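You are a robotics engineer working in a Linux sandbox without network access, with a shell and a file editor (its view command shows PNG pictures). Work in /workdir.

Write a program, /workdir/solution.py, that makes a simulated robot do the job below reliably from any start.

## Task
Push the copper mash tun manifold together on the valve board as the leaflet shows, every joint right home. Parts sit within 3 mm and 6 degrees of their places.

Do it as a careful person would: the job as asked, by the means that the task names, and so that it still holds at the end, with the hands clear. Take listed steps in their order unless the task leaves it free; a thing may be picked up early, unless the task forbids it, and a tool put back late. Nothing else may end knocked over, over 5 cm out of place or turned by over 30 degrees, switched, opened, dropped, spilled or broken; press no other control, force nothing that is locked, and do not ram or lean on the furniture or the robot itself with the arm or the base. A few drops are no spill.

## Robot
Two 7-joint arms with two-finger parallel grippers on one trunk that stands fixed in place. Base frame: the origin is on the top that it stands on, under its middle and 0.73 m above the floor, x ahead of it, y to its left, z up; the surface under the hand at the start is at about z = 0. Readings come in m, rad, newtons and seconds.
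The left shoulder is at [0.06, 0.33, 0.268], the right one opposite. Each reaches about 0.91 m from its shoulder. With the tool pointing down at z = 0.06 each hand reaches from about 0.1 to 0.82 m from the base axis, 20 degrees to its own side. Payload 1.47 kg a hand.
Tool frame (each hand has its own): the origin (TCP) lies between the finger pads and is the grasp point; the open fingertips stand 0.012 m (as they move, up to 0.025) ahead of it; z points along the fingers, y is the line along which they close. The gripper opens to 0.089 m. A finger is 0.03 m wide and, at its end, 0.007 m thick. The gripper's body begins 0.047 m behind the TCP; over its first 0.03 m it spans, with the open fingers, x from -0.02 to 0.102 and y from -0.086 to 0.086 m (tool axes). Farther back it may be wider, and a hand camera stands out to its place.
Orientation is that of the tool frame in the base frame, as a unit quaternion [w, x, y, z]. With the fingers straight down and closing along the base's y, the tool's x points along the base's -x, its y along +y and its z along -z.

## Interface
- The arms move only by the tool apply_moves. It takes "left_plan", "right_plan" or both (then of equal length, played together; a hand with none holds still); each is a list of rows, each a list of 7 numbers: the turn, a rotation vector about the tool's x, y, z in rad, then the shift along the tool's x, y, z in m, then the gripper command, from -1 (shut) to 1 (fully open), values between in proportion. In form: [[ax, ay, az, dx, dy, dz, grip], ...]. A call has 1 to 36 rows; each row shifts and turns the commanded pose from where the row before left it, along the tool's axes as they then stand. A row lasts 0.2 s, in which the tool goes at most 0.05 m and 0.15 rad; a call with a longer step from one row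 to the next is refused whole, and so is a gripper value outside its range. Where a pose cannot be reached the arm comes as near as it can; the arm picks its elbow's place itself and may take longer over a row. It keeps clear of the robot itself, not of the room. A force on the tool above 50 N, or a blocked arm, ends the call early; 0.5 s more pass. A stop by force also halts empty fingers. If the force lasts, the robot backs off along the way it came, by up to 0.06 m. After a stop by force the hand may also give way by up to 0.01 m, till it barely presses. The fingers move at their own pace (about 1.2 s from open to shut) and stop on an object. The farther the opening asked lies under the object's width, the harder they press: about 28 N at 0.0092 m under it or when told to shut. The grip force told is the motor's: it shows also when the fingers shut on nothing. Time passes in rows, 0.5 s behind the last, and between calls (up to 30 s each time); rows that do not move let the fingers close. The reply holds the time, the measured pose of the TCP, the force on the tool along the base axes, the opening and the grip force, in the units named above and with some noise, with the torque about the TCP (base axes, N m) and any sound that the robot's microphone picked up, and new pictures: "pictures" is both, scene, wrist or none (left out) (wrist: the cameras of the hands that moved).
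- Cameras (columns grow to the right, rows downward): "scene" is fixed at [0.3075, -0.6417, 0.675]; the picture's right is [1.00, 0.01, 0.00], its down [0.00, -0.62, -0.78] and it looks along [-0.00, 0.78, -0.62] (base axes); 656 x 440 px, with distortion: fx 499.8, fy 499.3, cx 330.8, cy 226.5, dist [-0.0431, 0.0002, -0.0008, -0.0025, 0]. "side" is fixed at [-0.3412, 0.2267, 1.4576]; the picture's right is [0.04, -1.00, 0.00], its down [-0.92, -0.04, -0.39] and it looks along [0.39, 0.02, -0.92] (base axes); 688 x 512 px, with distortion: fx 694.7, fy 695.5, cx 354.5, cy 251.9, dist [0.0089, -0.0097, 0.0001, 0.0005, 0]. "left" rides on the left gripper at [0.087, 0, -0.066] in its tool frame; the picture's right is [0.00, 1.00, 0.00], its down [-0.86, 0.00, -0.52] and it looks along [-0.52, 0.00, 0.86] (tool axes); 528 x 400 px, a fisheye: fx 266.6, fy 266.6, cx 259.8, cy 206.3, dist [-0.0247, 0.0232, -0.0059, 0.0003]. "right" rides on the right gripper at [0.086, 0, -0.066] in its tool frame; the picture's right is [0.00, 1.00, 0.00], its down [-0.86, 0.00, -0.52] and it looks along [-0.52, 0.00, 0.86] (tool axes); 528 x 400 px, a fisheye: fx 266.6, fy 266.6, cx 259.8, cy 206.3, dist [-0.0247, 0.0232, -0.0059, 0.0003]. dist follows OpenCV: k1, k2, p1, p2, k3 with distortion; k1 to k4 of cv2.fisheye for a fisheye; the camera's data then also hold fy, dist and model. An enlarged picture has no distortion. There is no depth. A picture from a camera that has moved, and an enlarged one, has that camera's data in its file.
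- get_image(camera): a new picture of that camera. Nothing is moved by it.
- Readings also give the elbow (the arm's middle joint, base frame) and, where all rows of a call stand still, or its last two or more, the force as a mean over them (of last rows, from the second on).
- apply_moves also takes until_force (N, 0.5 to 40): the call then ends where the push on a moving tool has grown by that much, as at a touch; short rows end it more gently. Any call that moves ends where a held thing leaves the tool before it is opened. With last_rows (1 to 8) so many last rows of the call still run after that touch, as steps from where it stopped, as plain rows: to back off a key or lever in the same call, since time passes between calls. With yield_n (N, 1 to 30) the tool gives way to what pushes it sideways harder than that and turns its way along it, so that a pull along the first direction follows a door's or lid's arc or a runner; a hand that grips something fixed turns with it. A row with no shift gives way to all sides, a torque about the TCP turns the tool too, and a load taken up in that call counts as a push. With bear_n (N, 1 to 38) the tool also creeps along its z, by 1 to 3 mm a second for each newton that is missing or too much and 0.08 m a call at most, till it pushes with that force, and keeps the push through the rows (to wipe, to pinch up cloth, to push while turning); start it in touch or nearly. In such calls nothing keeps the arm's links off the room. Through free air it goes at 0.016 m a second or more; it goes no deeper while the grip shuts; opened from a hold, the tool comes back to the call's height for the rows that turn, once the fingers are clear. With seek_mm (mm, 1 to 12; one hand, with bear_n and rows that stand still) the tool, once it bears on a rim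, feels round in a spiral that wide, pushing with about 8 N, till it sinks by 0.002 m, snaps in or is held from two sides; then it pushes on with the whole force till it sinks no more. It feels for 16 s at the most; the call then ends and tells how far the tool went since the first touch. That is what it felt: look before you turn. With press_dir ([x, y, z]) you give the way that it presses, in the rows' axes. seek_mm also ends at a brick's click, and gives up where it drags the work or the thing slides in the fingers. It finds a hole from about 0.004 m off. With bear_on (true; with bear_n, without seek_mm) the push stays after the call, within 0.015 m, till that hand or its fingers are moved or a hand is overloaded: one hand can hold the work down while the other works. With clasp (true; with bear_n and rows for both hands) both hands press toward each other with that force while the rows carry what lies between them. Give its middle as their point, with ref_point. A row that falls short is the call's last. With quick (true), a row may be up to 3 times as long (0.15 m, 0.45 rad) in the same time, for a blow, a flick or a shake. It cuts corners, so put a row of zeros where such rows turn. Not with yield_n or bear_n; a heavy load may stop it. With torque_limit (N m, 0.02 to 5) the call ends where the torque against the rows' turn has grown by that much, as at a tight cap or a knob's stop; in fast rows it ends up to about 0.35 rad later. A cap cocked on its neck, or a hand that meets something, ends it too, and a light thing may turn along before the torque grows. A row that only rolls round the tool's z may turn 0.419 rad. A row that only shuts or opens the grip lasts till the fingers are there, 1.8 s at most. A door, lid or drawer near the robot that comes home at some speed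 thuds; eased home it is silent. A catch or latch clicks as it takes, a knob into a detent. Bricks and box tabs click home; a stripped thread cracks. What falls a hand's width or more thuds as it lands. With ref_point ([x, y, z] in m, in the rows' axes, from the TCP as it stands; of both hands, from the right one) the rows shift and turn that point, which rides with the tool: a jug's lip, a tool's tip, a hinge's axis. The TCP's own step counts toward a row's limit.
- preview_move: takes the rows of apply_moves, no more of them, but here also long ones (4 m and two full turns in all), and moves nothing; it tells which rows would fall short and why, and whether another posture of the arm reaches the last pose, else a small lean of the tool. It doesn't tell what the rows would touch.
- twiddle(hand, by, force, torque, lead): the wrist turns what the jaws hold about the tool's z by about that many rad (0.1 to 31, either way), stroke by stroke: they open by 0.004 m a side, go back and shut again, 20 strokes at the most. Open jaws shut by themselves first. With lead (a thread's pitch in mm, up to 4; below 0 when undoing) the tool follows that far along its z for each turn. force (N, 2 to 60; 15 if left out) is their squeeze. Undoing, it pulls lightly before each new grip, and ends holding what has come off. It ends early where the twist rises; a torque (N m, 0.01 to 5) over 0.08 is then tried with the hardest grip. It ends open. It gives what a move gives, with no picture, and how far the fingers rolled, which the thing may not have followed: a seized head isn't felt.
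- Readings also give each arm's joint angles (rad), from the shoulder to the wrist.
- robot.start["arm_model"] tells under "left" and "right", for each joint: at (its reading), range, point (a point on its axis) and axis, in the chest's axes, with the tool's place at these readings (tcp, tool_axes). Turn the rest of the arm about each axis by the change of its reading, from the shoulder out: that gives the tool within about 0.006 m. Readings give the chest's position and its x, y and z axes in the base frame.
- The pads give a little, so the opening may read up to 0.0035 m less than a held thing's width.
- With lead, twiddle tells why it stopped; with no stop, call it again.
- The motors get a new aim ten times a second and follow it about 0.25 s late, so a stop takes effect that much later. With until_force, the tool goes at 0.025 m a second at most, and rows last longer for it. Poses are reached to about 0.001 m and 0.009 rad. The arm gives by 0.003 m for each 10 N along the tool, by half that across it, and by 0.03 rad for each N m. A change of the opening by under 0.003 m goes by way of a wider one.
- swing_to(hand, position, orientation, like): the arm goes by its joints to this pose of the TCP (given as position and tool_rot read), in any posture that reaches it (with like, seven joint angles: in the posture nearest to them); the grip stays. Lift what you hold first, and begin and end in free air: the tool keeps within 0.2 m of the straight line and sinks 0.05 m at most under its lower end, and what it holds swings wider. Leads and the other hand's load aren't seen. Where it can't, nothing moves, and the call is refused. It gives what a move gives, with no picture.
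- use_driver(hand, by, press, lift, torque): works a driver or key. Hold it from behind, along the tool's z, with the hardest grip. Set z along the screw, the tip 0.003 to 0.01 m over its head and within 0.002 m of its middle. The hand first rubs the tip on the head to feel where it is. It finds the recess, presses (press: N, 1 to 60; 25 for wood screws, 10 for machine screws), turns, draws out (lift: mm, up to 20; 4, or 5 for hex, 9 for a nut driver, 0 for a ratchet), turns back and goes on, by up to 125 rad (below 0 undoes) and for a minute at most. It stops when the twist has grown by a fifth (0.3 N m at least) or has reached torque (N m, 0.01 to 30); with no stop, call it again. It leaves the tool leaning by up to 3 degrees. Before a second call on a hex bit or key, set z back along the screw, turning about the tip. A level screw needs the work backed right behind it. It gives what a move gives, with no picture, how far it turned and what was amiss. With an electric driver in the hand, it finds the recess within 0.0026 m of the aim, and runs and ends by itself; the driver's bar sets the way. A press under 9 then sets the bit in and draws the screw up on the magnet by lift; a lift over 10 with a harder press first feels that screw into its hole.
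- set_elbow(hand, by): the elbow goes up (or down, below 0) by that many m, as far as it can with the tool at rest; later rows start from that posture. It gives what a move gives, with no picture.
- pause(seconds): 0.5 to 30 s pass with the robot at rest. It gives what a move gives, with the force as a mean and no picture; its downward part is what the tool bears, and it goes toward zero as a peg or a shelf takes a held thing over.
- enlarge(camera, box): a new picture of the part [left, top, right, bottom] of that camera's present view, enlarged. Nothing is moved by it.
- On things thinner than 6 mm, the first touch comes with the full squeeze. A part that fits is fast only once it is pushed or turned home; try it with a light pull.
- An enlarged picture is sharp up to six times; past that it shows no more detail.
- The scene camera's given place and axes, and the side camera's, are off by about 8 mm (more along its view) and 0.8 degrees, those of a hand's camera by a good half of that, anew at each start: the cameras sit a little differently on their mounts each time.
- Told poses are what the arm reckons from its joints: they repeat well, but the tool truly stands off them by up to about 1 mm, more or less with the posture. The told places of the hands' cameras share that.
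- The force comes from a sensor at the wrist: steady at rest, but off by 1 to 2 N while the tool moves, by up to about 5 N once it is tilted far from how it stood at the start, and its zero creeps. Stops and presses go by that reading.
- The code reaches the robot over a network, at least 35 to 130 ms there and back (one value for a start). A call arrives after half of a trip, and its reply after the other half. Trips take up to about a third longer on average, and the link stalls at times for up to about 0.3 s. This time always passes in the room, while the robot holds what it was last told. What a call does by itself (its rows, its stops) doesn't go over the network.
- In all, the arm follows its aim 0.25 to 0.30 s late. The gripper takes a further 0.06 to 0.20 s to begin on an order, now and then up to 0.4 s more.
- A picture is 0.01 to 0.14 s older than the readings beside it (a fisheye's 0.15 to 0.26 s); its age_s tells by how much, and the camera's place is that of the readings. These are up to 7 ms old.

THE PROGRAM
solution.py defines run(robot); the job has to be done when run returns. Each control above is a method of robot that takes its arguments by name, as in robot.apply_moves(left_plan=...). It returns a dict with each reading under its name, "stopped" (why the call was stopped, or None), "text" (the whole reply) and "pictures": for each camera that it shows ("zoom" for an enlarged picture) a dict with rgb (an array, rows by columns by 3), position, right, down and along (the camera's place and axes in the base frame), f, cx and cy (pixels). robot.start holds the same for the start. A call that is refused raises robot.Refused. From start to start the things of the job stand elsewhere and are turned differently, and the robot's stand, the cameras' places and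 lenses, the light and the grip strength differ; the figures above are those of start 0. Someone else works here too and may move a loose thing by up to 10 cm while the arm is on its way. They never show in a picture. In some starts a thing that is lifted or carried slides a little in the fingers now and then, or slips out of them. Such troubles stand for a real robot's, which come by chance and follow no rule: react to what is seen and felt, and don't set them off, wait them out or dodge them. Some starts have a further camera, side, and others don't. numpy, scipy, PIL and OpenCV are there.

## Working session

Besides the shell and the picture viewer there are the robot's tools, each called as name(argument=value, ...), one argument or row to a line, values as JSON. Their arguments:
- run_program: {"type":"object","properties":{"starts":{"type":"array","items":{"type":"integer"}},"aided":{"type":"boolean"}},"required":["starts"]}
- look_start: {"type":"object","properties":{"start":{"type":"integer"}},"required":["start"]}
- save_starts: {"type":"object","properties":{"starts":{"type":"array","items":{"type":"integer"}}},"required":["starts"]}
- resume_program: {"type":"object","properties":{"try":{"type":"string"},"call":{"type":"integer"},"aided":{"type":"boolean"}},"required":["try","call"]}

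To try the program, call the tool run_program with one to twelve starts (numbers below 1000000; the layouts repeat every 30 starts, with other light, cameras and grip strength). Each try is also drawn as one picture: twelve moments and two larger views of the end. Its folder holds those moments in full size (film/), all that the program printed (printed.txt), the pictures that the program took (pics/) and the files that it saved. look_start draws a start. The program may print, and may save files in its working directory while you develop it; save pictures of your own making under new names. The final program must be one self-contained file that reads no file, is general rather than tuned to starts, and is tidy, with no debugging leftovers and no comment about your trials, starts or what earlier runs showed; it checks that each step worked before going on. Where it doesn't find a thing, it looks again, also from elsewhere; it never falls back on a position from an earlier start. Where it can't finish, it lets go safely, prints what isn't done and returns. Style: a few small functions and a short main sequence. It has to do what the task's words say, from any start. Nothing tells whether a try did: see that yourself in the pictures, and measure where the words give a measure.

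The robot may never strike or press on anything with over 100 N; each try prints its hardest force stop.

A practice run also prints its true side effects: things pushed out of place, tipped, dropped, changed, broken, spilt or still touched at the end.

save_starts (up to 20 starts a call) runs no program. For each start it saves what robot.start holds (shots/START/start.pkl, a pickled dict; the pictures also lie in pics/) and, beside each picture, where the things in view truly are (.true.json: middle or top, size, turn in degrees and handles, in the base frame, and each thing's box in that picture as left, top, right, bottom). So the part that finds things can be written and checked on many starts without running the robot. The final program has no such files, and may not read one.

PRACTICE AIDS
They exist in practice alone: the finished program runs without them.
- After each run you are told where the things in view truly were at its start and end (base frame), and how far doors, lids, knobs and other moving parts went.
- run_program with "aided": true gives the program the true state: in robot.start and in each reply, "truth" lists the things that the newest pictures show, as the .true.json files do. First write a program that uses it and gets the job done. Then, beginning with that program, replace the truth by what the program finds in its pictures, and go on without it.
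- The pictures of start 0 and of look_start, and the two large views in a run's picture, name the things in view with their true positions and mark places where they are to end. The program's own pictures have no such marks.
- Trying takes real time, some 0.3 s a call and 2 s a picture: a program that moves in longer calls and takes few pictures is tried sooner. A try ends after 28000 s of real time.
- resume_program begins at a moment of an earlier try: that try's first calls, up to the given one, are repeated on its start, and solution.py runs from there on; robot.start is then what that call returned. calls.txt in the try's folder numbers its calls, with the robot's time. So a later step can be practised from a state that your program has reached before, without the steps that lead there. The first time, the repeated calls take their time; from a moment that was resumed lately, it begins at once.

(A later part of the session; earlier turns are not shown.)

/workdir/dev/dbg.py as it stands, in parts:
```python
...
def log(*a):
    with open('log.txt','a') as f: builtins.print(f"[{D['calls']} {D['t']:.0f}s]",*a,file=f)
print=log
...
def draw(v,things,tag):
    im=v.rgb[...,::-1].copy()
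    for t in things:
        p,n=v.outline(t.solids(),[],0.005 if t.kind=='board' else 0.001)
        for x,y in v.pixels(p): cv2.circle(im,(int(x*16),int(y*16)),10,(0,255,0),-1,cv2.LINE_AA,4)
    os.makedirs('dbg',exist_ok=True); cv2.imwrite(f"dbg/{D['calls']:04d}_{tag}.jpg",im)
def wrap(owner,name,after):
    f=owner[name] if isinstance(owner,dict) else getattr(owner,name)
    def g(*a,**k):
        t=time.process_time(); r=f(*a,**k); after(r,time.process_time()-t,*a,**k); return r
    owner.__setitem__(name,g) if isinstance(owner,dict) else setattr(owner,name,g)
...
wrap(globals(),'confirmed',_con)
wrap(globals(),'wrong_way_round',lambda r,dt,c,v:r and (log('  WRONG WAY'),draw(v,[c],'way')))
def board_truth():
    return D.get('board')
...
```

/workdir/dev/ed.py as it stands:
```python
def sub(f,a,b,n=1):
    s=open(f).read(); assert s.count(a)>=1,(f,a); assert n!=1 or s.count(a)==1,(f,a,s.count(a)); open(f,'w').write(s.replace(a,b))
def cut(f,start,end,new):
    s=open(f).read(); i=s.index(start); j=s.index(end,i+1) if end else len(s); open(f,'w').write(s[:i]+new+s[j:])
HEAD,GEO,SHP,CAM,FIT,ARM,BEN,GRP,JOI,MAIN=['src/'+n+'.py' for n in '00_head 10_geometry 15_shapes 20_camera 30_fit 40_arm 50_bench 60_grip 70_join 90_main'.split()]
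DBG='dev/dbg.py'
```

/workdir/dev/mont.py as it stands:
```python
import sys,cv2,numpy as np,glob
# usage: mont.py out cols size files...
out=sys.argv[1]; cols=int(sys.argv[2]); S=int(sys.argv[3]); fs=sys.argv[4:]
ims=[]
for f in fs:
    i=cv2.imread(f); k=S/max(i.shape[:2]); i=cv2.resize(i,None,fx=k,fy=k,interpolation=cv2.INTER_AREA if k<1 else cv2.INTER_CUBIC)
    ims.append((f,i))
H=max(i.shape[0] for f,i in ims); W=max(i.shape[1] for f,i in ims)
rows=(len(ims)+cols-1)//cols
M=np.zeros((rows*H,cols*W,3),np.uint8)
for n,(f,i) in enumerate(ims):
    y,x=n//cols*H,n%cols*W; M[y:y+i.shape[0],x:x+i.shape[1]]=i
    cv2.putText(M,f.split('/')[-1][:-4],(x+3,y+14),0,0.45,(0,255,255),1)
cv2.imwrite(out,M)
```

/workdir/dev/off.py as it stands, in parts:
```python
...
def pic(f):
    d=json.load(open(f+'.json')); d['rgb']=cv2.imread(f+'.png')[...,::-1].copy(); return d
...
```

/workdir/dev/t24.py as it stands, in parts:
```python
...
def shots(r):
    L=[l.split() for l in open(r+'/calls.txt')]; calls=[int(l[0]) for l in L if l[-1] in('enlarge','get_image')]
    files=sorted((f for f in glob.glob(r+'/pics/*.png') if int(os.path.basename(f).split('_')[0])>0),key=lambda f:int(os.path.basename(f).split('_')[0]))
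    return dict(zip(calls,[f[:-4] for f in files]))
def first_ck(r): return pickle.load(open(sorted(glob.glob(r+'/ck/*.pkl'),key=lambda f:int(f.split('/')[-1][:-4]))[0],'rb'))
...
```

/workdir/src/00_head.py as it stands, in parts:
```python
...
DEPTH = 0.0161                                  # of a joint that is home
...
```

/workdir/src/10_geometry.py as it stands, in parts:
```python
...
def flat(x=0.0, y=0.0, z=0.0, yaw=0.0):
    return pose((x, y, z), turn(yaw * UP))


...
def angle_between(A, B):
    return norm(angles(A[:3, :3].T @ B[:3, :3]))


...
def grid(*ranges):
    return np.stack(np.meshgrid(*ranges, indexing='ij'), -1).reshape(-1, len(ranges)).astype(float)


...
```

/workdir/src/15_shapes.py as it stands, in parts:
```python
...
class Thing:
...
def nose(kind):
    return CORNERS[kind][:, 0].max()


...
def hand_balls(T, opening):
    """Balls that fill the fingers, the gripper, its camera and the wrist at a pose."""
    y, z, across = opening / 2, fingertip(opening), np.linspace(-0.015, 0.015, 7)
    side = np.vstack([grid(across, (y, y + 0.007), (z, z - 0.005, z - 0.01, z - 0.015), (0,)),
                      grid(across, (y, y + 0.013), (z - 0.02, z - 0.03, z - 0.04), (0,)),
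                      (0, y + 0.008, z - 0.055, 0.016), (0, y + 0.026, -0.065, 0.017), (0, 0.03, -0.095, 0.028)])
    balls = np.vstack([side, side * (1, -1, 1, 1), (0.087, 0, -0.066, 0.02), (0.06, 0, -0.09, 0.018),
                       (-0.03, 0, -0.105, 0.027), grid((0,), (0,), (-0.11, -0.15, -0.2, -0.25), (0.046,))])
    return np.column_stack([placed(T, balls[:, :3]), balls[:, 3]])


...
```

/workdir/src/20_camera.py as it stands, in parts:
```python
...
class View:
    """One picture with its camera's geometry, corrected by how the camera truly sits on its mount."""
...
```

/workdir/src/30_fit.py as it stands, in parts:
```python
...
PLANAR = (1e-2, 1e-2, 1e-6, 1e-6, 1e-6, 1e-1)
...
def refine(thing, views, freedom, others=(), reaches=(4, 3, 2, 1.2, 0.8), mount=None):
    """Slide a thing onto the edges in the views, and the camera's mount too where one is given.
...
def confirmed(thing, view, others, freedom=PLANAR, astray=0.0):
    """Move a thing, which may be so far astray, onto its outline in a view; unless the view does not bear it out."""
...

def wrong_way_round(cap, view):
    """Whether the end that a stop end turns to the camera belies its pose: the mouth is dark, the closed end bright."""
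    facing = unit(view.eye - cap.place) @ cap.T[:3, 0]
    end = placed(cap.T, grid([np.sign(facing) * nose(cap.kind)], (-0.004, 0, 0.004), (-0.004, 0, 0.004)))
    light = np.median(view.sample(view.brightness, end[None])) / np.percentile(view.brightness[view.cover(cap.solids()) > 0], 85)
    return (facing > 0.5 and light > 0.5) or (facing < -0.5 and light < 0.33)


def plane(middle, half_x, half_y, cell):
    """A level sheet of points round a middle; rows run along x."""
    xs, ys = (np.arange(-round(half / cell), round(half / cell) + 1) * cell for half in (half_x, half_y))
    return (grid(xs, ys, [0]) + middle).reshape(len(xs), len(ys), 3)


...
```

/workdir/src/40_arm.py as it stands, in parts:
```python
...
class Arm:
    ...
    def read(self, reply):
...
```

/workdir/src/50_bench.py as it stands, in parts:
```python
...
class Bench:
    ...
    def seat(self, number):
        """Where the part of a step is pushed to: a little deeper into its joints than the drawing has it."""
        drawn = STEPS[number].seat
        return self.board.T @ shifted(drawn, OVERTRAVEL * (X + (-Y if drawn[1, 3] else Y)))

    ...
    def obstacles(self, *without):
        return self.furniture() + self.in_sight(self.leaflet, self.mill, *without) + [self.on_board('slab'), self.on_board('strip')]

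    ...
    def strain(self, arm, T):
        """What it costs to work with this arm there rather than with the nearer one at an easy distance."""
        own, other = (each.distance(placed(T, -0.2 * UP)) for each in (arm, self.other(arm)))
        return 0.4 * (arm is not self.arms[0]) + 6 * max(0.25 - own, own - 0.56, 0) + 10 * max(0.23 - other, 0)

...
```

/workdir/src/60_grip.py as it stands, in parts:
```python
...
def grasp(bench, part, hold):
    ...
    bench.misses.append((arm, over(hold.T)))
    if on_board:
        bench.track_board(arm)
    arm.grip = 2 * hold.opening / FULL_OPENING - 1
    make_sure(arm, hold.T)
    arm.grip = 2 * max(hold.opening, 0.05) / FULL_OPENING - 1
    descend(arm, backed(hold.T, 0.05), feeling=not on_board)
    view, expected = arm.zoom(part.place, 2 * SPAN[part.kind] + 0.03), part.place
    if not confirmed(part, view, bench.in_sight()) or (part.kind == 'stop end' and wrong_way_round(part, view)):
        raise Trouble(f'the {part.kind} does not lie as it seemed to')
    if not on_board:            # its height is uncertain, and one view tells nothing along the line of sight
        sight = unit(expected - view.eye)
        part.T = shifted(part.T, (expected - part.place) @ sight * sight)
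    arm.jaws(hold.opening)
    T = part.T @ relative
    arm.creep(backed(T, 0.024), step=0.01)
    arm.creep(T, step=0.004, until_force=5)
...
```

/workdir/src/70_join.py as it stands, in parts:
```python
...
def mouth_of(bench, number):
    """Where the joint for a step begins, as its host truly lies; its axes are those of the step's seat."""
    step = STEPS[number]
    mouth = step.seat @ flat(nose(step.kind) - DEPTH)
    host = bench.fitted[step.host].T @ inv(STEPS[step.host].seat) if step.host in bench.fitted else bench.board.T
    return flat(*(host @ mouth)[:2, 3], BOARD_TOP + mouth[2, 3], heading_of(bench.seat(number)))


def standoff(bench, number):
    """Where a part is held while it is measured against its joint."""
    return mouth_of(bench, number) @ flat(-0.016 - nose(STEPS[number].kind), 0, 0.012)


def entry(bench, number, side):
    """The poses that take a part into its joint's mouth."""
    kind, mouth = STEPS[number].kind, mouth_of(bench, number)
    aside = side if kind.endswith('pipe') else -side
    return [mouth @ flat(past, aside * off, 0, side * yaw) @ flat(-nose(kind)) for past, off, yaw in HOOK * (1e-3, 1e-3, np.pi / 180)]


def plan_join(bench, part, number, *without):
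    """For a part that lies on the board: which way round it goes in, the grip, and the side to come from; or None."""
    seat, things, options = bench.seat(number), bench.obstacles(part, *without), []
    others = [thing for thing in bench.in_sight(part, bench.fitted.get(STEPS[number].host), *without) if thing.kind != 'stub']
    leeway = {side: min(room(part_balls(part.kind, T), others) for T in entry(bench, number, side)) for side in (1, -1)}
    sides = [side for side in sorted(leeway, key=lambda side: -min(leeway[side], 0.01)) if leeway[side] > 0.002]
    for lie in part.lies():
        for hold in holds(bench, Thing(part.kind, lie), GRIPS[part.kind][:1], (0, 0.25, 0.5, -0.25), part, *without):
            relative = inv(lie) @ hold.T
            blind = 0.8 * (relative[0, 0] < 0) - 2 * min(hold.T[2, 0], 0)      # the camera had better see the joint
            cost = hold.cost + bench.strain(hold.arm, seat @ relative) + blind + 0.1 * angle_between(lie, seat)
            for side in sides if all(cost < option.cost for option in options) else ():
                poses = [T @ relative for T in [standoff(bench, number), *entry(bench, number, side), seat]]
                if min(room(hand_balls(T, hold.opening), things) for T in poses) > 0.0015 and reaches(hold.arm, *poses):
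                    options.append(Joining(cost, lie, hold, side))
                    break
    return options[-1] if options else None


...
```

run_program(
  starts=[4],
  aided=true,
)

```text
start 4: the program ran to its end; ended at 147 s after 101 calls; force stops 0; side effects: none; picture: runs/034_start4/film.png
truly, at the start (base frame, m): valve board middle [0.346, 0.045, 0.028], turned -90.0 degrees; drilled pipe middle [0.348, 0.58, 0.011], turned 147.0 degrees; stop end middle [0.194, 0.299, 0.014], turned 34.0 degrees; drilled pipe middle [0.388, 0.405, 0.02], turned -90.0 degrees; stop end middle [0.459, 0.565, 0.014], turned -43.0 degrees; drilled pipe middle [0.388, 0.353, 0.02], turned -90.0 degrees; stop end middle [0.281, 0.279, 0.023], turned -178.0 degrees; drilled pipe middle [0.198, 0.438, 0.011], turned -5.0 degrees; stop end middle [0.265, 0.562, 0.014], turned 140.0 degrees; copper tee middle [0.117, -0.158, 0.014], turned -171.0 degrees; short pipe middle [0.19, -0.136, 0.011], turned -128.0 degrees; copper tee middle [0.435, -0.363, 0.023], turned -41.0 degrees; short pipe middle [0.469, -0.188, 0.02], turned -8.0 degrees; copper tee middle [0.52, -0.256, 0.014], turned 59.0 degrees; short pipe middle [0.294, -0.403, 0.016], turned -75.0 degrees; copper elbow middle [0.23, -0.416, 0.014], turned 41.0 degrees
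truly, at the end (base frame, m): valve board middle [0.346, 0.045, 0.028], turned -90.0 degrees; drilled pipe middle [0.348, 0.58, 0.011], turned 147.0 degrees; stop end middle [0.194, 0.299, 0.014], turned 34.0 degrees; drilled pipe middle [0.388, 0.405, 0.02], turned -90.0 degrees; stop end middle [0.459, 0.565, 0.014], turned -43.0 degrees; drilled pipe middle [0.388, 0.353, 0.02], turned -90.0 degrees; stop end middle [0.281, 0.279, 0.023], turned -178.0 degrees; drilled pipe middle [0.198, 0.438, 0.011], turned -5.0 degrees; stop end middle [0.265, 0.562, 0.014], turned 140.0 degrees; copper tee middle [0.117, -0.158, 0.014], turned -171.0 degrees; short pipe middle [0.19, -0.136, 0.011], turned -128.0 degrees; copper tee middle [0.435, -0.363, 0.023], turned -41.0 degrees; short pipe middle [0.469, -0.188, 0.02], turned -8.0 degrees; copper tee middle [0.52, -0.256, 0.014], turned 59.0 degrees; short pipe middle [0.294, -0.403, 0.016], turned -75.0 degrees; copper elbow middle [0.23, -0.416, 0.014], turned 41.0 degrees
```

```bash
cd /workdir && grep -v "stop:\|creep miss" runs/034_start4/log.txt
```

```text
[34 47s] calibrated left [-1.2 -2.4  5.9 -2.8  5.2  5.2] board [0.4251 0.0994 0.0175] 89.94 err [-0.5 -0.2  0. ] leaflet [0.567  0.1082 0.    ]
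[34 47s] PREPARED ['left', 'right'] 0 mill None
[41 61s] heading 0 gap 24 stopped False tip z 3.1 y 0.3 opening 0.0384 [-0.5  0.1  0.1]
[45 67s] heading 0 gap 20 stopped False tip z 2.1 y -0.1 opening 0.0384 [-0.5  0.1  0.3]
[49 73s] heading 0 gap 17 stopped False tip z 2.4 y -0.8 opening 0.0384 [-0.2  0.2  0.4]
[53 79s] heading 0 gap 15 stopped False tip z 2.2 y 0.0 opening 0.0384 [-0.2 -0.1  0.5]
[57 85s] heading 0 gap 13 stopped False tip z 2.8 y -0.2 opening 0.038 [-2.1 -1.1  1.3]
[61 90s] heading 0 gap 11 stopped True tip z 11.4 y -0.4 opening 0.0384 [-0.5  0.1  0.4]
[65 95s] heading 0 gap 9 stopped True tip z 13.9 y -0.3 opening 0.0384 [-0.7  0.4  0.6]
[74 108s] heading 3.1 gap 24 stopped False tip z 2.1 y 1.1 opening 0.0384 [-0.3 -0.3  0.4]
[78 114s] heading 3.1 gap 20 stopped False tip z 2.2 y -0.2 opening 0.0384 [-0.3 -0.1  0.2]
[82 121s] heading 3.1 gap 17 stopped False tip z 2.7 y -0.3 opening 0.0384 [-0.3  0.   0.2]
[86 127s] heading 3.1 gap 15 stopped False tip z 2.8 y -0.4 opening 0.0384 [-0.2 -0.1  0.1]
[90 133s] heading 3.1 gap 13 stopped False tip z 3.1 y 0.4 opening 0.0384 [-0.1 -0.1  0.3]
[94 138s] heading 3.1 gap 11 stopped True tip z 11.2 y 0.4 opening 0.0384 [-0.7 -0.1  0.6]
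[98 143s] heading 3.1 gap 9 stopped True tip z 13.3 y 0.8 opening 0.0384 [-0.5 -0.1  0.7]
[99 144s] Not done: experiment over. 0 of 15 parts are fitted.
[101 147s] END real 82 cpu 2
```

```bash
cd /workdir && python3 - <<'E'
exec(open('dev/ed.py').read())
sub(SHP,'''    side = np.vstack([grid(across, (y, y + 0.007), (z, z - 0.005, z - 0.01, z - 0.015), (0,)),
                      grid(across, (y, y + 0.013), (z - 0.02, z - 0.03, z - 0.04), (0,)),
''','''    side = np.vstack([grid(across, (y, y + 0.007), (z, z - 0.005), (0,)),
                      grid(across, (y, y + 0.0135), z - np.array([0.009, 0.015, 0.022, 0.03, 0.04]), (0,)),
''')
sub(JOI,'''                poses = [T @ relative for T in [standoff(bench, number), *entry(bench, number, side), seat]]
''','''                poses = [T @ relative for T in [standoff(bench, number), *entry(bench, number, side), home]]
''')
sub(JOI,'''    seat, things, options = bench.seat(number), bench.obstacles(part, *without), []
''','''    home, things, options = mouth_of(bench, number) @ flat(DEPTH - nose(part.kind)), bench.obstacles(part, *without), []
''')
sub(JOI,"bench.strain(hold.arm, seat @ relative) + blind + 0.1 * angle_between(lie, seat)","bench.strain(hold.arm, home @ relative) + blind + 0.1 * angle_between(lie, home)")
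E
ls runs/033_start*/dbg/*_way.jpg; grep -B2 -A1 "WRONG" runs/033_start*/log.txt | cut -c1-200 | grep -v "^--" | head -60; python3 dev/mont.py /tmp/m.png 5 300 runs/033_start*/dbg/*_way.jpg
```

```text
runs/033_start1/dbg/1285_way.jpg
runs/033_start1/dbg/1301_way.jpg
runs/033_start1/dbg/1409_way.jpg
runs/033_start2/dbg/1267_way.jpg
runs/033_start4/dbg/1186_way.jpg
runs/033_start4/dbg/1294_way.jpg
runs/033_start7/dbg/1211_way.jpg
runs/033_start7/dbg/1227_way.jpg
runs/033_start1/log.txt-[1280 1670s]   plan 1.7s left cost 0.83 w 0.027 z [-0. -0. -1.] lay z [-0.    0.02 -1.  ]
runs/033_start1/log.txt-[1285 1680s]   confirmed True stop end 119/126 0.0s | stop end err [ 1.   0.2 -0.6] dyaw 0.2 ttilt 0
runs/033_start1/log.txt:[1285 1680s]   WRONG WAY
runs/033_start1/log.txt-[1285 1680s] With 14 parts fitted: the stop end does not lie as it seemed to.
runs/033_start1/log.txt-[1296 1690s]   plan 1.5s left cost 0.83 w 0.027 z [-0. -0. -1.] lay z [-0.    0.02 -1.  ]
runs/033_start1/log.txt-[1301 1701s]   confirmed True stop end 116/127 0.0s | stop end err [ 0.4  1.  -1.2] dyaw 0.3 ttilt 0
runs/033_start1/log.txt:[1301 1701s]   WRONG WAY
runs/033_start1/log.txt-[1301 1701s] With 14 parts fitted: the stop end does not lie as it seemed to.
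runs/033_start1/log.txt-[1402 1823s]   measured 13 [ 1.3 -1.3] fault 1.9 left
runs/033_start1/log.txt-[1409 1829s]   confirmed True stop end 65/82 0.0s | stop end err [1.3 0.8 0. ] dyaw -0.2 ttilt 0
runs/033_start1/log.txt:[1409 1829s]   WRONG WAY
runs/033_start1/log.txt-[1409 1829s] With 15 parts fitted: the stop end does not lie as it seemed to.
runs/033_start2/log.txt-[1260 1708s]   measured 12 [-0.4 -1.6] fault 1.6 left
runs/033_start2/log.txt-[1267 1715s]   confirmed True stop end 77/97 0.0s | stop end err [ 0.3 -0.   0. ] dyaw 0.4 ttilt 0
runs/033_start2/log.txt:[1267 1715s]   WRONG WAY
runs/033_start2/log.txt-[1267 1715s] With 15 parts fitted: the stop end does not lie as it seemed to.
runs/033_start4/log.txt-[1181 1593s]   plan 2.0s left cost 0.23 w 0.027 z [ 0. -0. -1.] lay z [-0. -0. -1.]
runs/033_start4/log.txt-[1186 1603s]   confirmed True stop end 124/126 0.0s | stop end err [-0.8 -1.  -0.7] dyaw -0.5 ttilt 0
runs/033_start4/log.txt:[1186 1603s]   WRONG WAY
runs/033_start4/log.txt-[1186 1603s] With 13 parts fitted: the stop end does not lie as it seemed to.
runs/033_start4/log.txt-[1289 1729s]   plan 1.9s left cost 0.23 w 0.027 z [ 0. -0. -1.] lay z [ 0.   -0.03 -1.  ]
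runs/033_start4/log.txt-[1294 1738s]   confirmed True stop end 121/126 0.0s | stop end err [-1.  -1.  -1.1] dyaw -0.5 ttilt 0
runs/033_start4/log.txt:[1294 1738s]   WRONG WAY
runs/033_start4/log.txt-[1294 1738s] With 14 parts fitted: the stop end does not lie as it seemed to.
runs/033_start7/log.txt-[1206 1574s]   plan 1.1s left cost 0.23 w 0.027 z [-0. -0. -1.] lay z [ 0.    0.01 -1.  ]
runs/033_start7/log.txt-[1211 1584s]   confirmed True stop end 121/126 0.0s | stop end err [0.3 0.5 0.2] dyaw -0.6 ttilt 0
runs/033_start7/log.txt:[1211 1584s]   WRONG WAY
runs/033_start7/log.txt-[1211 1584s] With 14 parts fitted: the stop end does not lie as it seemed to.
runs/033_start7/log.txt-[1222 1593s]   plan 1.2s left cost 0.23 w 0.027 z [-0. -0. -1.] lay z [-0.   -0.04 -1.  ]
runs/033_start7/log.txt-[1227 1604s]   confirmed True stop end 116/127 0.0s | stop end err [ 0.2  0.4 -0.9] dyaw 0.2 ttilt 0
runs/033_start7/log.txt:[1227 1604s]   WRONG WAY
runs/033_start7/log.txt-[1227 1604s] With 14 parts fitted: the stop end does not lie as it seemed to.
```

View /tmp/m.png

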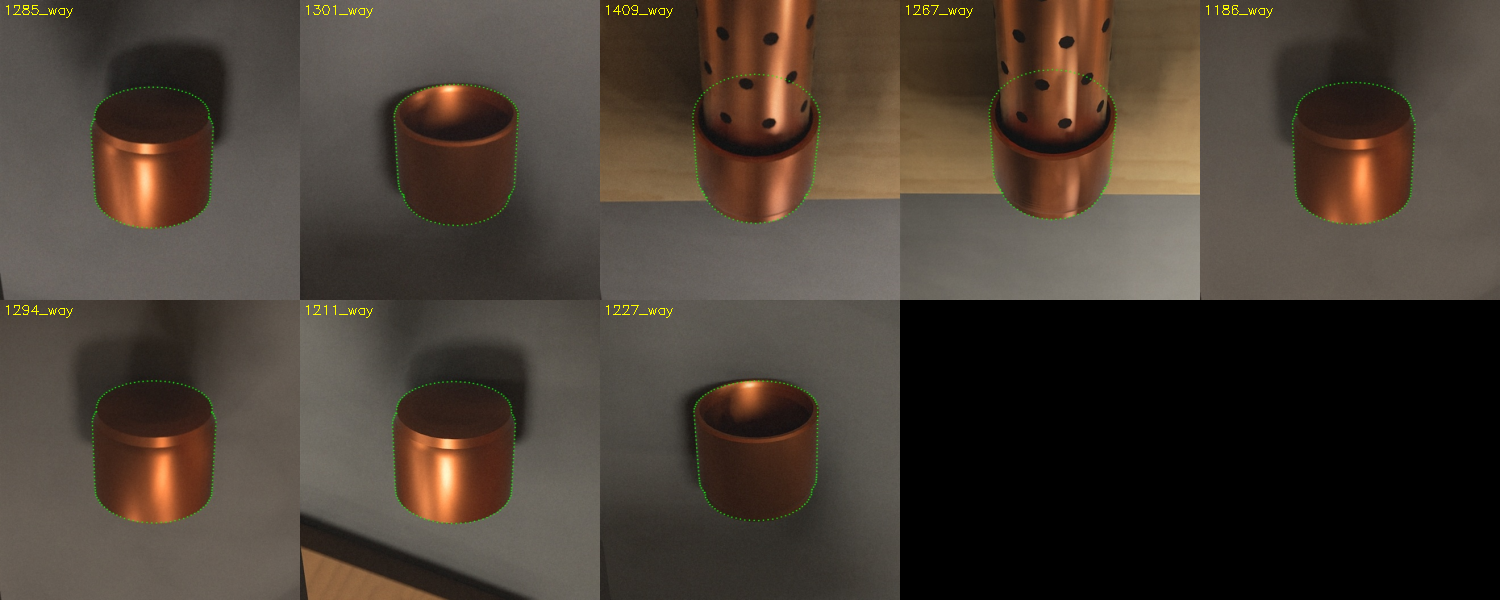

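```bash
cd /workdir && cat > dev/t34.py <<'E'
exec(open('/workdir/dev/t24.py').read().split("if __name__")[0])
for r in sys.argv[1:]:
    S=shots(r); ck=first_ck(r); last=None; out=[]; ks=sorted(S)
    L=open(r+'/log.txt').read().split('\n')
    for l,l2 in zip(L,L[1:]):
        m=re.match(r'\[(\d+) .*recognise2 .*s stop end \[(.*?)\] yaw (\S+) tilt (\S+) q .* err \[(.*?)\] dyaw (\S+)',l)
        if m: last=m; continue
        m=re.match(r'\[(\d+) .*confirmed True stop end \d+/(\d+)',l)
        if not(m and last): continue
        c=int(m[1]); p=np.array(last[2].split(),float); k=min(ks,key=lambda k:abs(k-c)); best=None
        for h in('left','right'):
            v=View(pic(S[k]),ck['arms'][h]['mount']); cap=Thing('stop end',flat(*p,np.radians(float(last[3]))))
            if confirmed(cap,v,[]):
                a=refine(Thing(cap.kind,cap.T),[v],PLANAR,(),(1.2,0.8))[0]; b=refine(Thing(cap.kind,cap.T@flat(yaw=np.pi)),[v],PLANAR,(),(1.2,0.8))[0]
                out.append(f'{a[0]/a[1]:.2f}/{b[0]/b[1]:.2f}'+('' if abs(float(last[6]))<20 else f'(dyaw {last[6]})')); break
        last=None
    print(r[-7:],*out)
E
python3 dev/t34.py runs/033_start{1,2,3,4,5,6,7,10,16}
```

```text
_start1 0.93/0.77 0.94/0.85 0.94/0.80 0.85/0.76 0.97/0.83 0.86/0.75 0.96/0.85 0.85/0.77 0.95/0.80 0.91/0.82 0.89/0.83 0.93/0.84
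_start2 0.91/0.76 0.90/0.85 0.95/0.82 0.86/0.78 0.82/0.96(dyaw 78.9) 0.93/0.78(dyaw -90.2) 0.85/0.76(dyaw -90.6) 0.86/0.73 0.96/0.87
_start3 0.96/0.82 0.95/0.85 0.93/0.80 0.97/0.84 0.95/0.83 0.94/0.80 0.96/0.86 0.97/0.84 0.98/0.83
_start4 0.90/0.84 0.95/0.83 0.85/0.73 0.84/0.70 0.91/0.75 0.96/0.83 0.98/0.82 0.96/0.82 0.93/0.79 0.97/0.81 0.82/0.72 0.90/0.80
_start5 0.91/0.83
_start6 0.92/0.80 0.90/0.87 0.95/0.80 0.88/0.75 0.95/0.83 0.94/0.87 0.97/0.81 0.87/0.75
_start7 0.79/0.74(dyaw 105.6) 0.95/0.83(dyaw 88.6) 0.96/0.87 0.95/0.85 0.93/0.81 0.96/0.84 0.95/0.80 0.95/0.82 0.96/0.82 0.94/0.85 0.88/0.80 0.94/0.81
start10 0.85/0.87 0.94/0.80 0.98/0.82 0.88/0.90 0.97/0.84 0.90/0.73 0.89/0.87 0.97/0.85 0.97/0.80 0.96/0.86
start16 0.97/0.83 0.79/0.70 0.93/0.78 0.88/0.83 0.98/0.83 0.96/0.85 0.64/0.69(dyaw -126.6) 0.97/0.82
```

```bash
cd /workdir && python3 - <<'E'
exec(open('dev/ed.py').read())
cut(FIT,'def wrong_way_round','def plane(','')
sub(GRP," or (part.kind == 'stop end' and wrong_way_round(part, view)):",":")
sub(DBG,"wrap(globals(),'wrong_way_round',lambda r,dt,c,v:r and (log('  WRONG WAY'),draw(v,[c],'way')))\n","")
E
for s in 1 2 3 5 6; do echo "== $s"; grep -B9 "catches on" runs/033_start$s/log.txt | cut -c1-190; done
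```

```text
== 1
[526 703s]   stop: stopped in row 9 (left hand): FORCE
[528 705s] FETCHED elbow [-0.2253  0.0618  0.0128]
[534 710s]   recognise2 1.1s elbow [0.3646 0.1754 0.03  ] yaw 90 tilt 2.1 q 0.91 | copper elbow err [ 0.9  0.2 -1.4] dyaw -0.4 ttilt 0
[541 720s]   confirmed True elbow 175/203 0.0s | copper elbow err [ 0.6  0.8 -0.2] dyaw 0.2 ttilt 0
[551 734s]   carried 0.0s 
[554 736s]   confirmed True elbow 95/120 0.0s | copper elbow err [ 0.5  1.2 -0. ] dyaw 0.3 ttilt 0
[554 736s]   confirmed True short pipe 82/90 0.1s | short pipe err [0.  0.1 0.6] dyaw 179.5 ttilt 12
[557 744s]   stop: stopped in row 22 (left hand): FORCE
[557 744s]     creep miss [-5.4 -0.6 -0.5] F [-0.7  0.7 -2.7]
[558 747s] With 6 parts fitted: the elbow catches on the rim.
== 2
[576 805s] FETCHED drilled pipe [0.0469 0.1547 0.0118]
[581 809s]   recognise2 1.5s drilled pipe [0.2732 0.4464 0.0269] yaw 1 tilt 0.1 q 0.94 | drilled pipe err [ 0.2  0.4 -1.1] dyaw -179.4 ttilt 11
[581 809s]   recognise2 5.9s [0.272 0.446 0.029]
[588 825s]   confirmed True drilled pipe 315/366 0.0s | drilled pipe err [-0.   0.1  0.5] dyaw -179.6 ttilt 11
[598 837s]   carried 0.0s 
[601 839s]   confirmed True drilled pipe 70/88 0.0s | drilled pipe err [-0.3 -0.2  0.4] dyaw 179.6 ttilt 11
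[601 839s]   confirmed True tee 206/232 0.2s | copper tee err [-0.5 -0.6 -0.4] dyaw 0.1 ttilt 0
[604 848s]   stop: stopped in row 28 (left hand): FORCE
[604 848s]     creep miss [-2.8  0.8  0.1] F [ 0.  -0.3 -0. ]
[605 853s] With 7 parts fitted: the drilled pipe catches on the rim.
== 3
[1584 2476s]   stop: stopped in row 10 (left hand): FORCE
[1586 2479s] FETCHED stop end [0.0465 0.1168 0.0131]
[1592 2484s]   recognise2 1.1s stop end [0.3044 0.152  0.0309] yaw -0 tilt 0.7 q 0.96 | stop end err [-0.6  0.  -0.1] dyaw -0.5 ttilt 0
[1599 2493s]   confirmed True stop end 126/130 0.0s | stop end err [-0.  -0.6 -0.3] dyaw 0.1 ttilt 0
[1609 2505s]   carried 0.1s posture differs [ 1.13 -0.15  0.    2.76 -0.51  0.47  1.59] [ 0.72 -0.17  0.43  2.77 -0.36  0.45  1.48]
[1612 2507s]   confirmed True stop end 53/60 0.0s | stop end err [ 0.7 -1.  -0.1] dyaw 0.1 ttilt 0
[1612 2507s]   confirmed True drilled pipe 129/173 0.1s | drilled pipe err [ 0.3 -0.3  1. ] dyaw -0.8 ttilt 11
[1615 2512s]   stop: stopped in row 5 (left hand): FORCE
[1615 2512s]     creep miss [-10.7   8.9  -2.5] F [ 0.3 -0.5  0.3]
[1616 2513s] With 12 parts fitted: the stop end catches on the rim.
--
[1793 2714s]   confirmed True stop end 99/106 0.3s | stop end err [ 0.1 -0.8  0. ] dyaw 0.1 ttilt 0
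[1793 2714s]   measured 12 [-1.2 -0.8] fault 1.4 left
[1799 2719s]   recognise2 1.1s stop end [0.2659 0.1508 0.0309] yaw 0 tilt 0.4 q 0.85 | stop end err [-0.1 -0.2 -0.1] dyaw -0.5 ttilt 0
[1806 2728s]   confirmed True stop end 124/128 0.0s | stop end err [ 0.6 -0.  -0.3] dyaw -0.4 ttilt 0
[1816 2741s]   carried 0.1s posture differs [ 1.22  0.06  0.    2.51 -0.48  0.53  1.64] [ 0.84  0.07  0.38  2.51 -0.52  0.55  1.67]
[1819 2743s]   confirmed True stop end 52/58 0.0s | stop end err [-0.5 -0.8  0.1] dyaw -0.1 ttilt 0
[1819 2743s]   confirmed True drilled pipe 128/172 0.2s | drilled pipe err [-0.3 -1.1  1. ] dyaw 0.1 ttilt 11
[1822 2750s]   stop: stopped in row 17 (left hand): FORCE
[1822 2750s]     creep miss [-6.2  2.2 -2.4] F [ 0.8 -1.  -0.9]
[1823 2753s] With 13 parts fitted: the stop end catches on the rim.
== 5
[278 383s]   stop: stopped in row 10 (right hand): FORCE
[280 386s] FETCHED tee [-0.0746  0.0609  0.013 ]
[287 394s]   recognise2 1.2s tee [0.3497 0.2345 0.0295] yaw 90 tilt 0.4 q 0.92 | copper tee err [-0.  -0.4 -1.5] dyaw -0.4 ttilt 0
[294 402s]   confirmed True tee 229/259 0.0s | copper tee err [ 0.5  0.4 -0.2] dyaw -0.3 ttilt 0
[304 413s]   carried 0.0s 
[307 414s]   confirmed True tee 111/144 0.0s | copper tee err [0.8 0.4 0.5] dyaw -0.4 ttilt 0
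[307 414s]   confirmed True short pipe 69/94 0.1s | short pipe err [ 0.6 -0.3  0.6] dyaw -178.1 ttilt 12
[310 423s]   stop: stopped in row 26 (left hand): FORCE
[310 423s]     creep miss [-3.8  0.  -0.4] F [ 0.4 -0.1  0.5]
[311 427s] With 2 parts fitted: the tee catches on the rim.
== 6
[689 1004s]   stop: stopped in row 11 (right hand): FORCE
[691 1007s] FETCHED drilled pipe [0.0802 0.1544 0.0097]
[697 1012s]   recognise2 1.2s drilled pipe [ 0.2616 -0.1267  0.0272] yaw -3 tilt 0.3 q 0.91 | drilled pipe err [ 0.6  0.3 -0.8] dyaw 0.4 ttilt 11
[704 1021s]   confirmed True drilled pipe 289/366 0.0s | drilled pipe err [ 0.7 -0.1  0.5] dyaw 0.4 ttilt 11
[714 1034s]   carried 0.0s 
[717 1036s]   confirmed True drilled pipe 107/179 0.0s | drilled pipe err [ 1.  -0.9  0.8] dyaw 0.0 ttilt 11
[717 1036s]   confirmed True tee 163/223 0.1s | copper tee err [ 0.1  1.3 -0.4] dyaw 0.0 ttilt 0
[720 1046s]   stop: stopped in row 28 (right hand): FORCE
[720 1046s]     creep miss [-2.6  0.7  0.3] F [ 0.1 -0.5  0.4]
[721 1050s] With 7 parts fitted: the drilled pipe catches on the rim.
```

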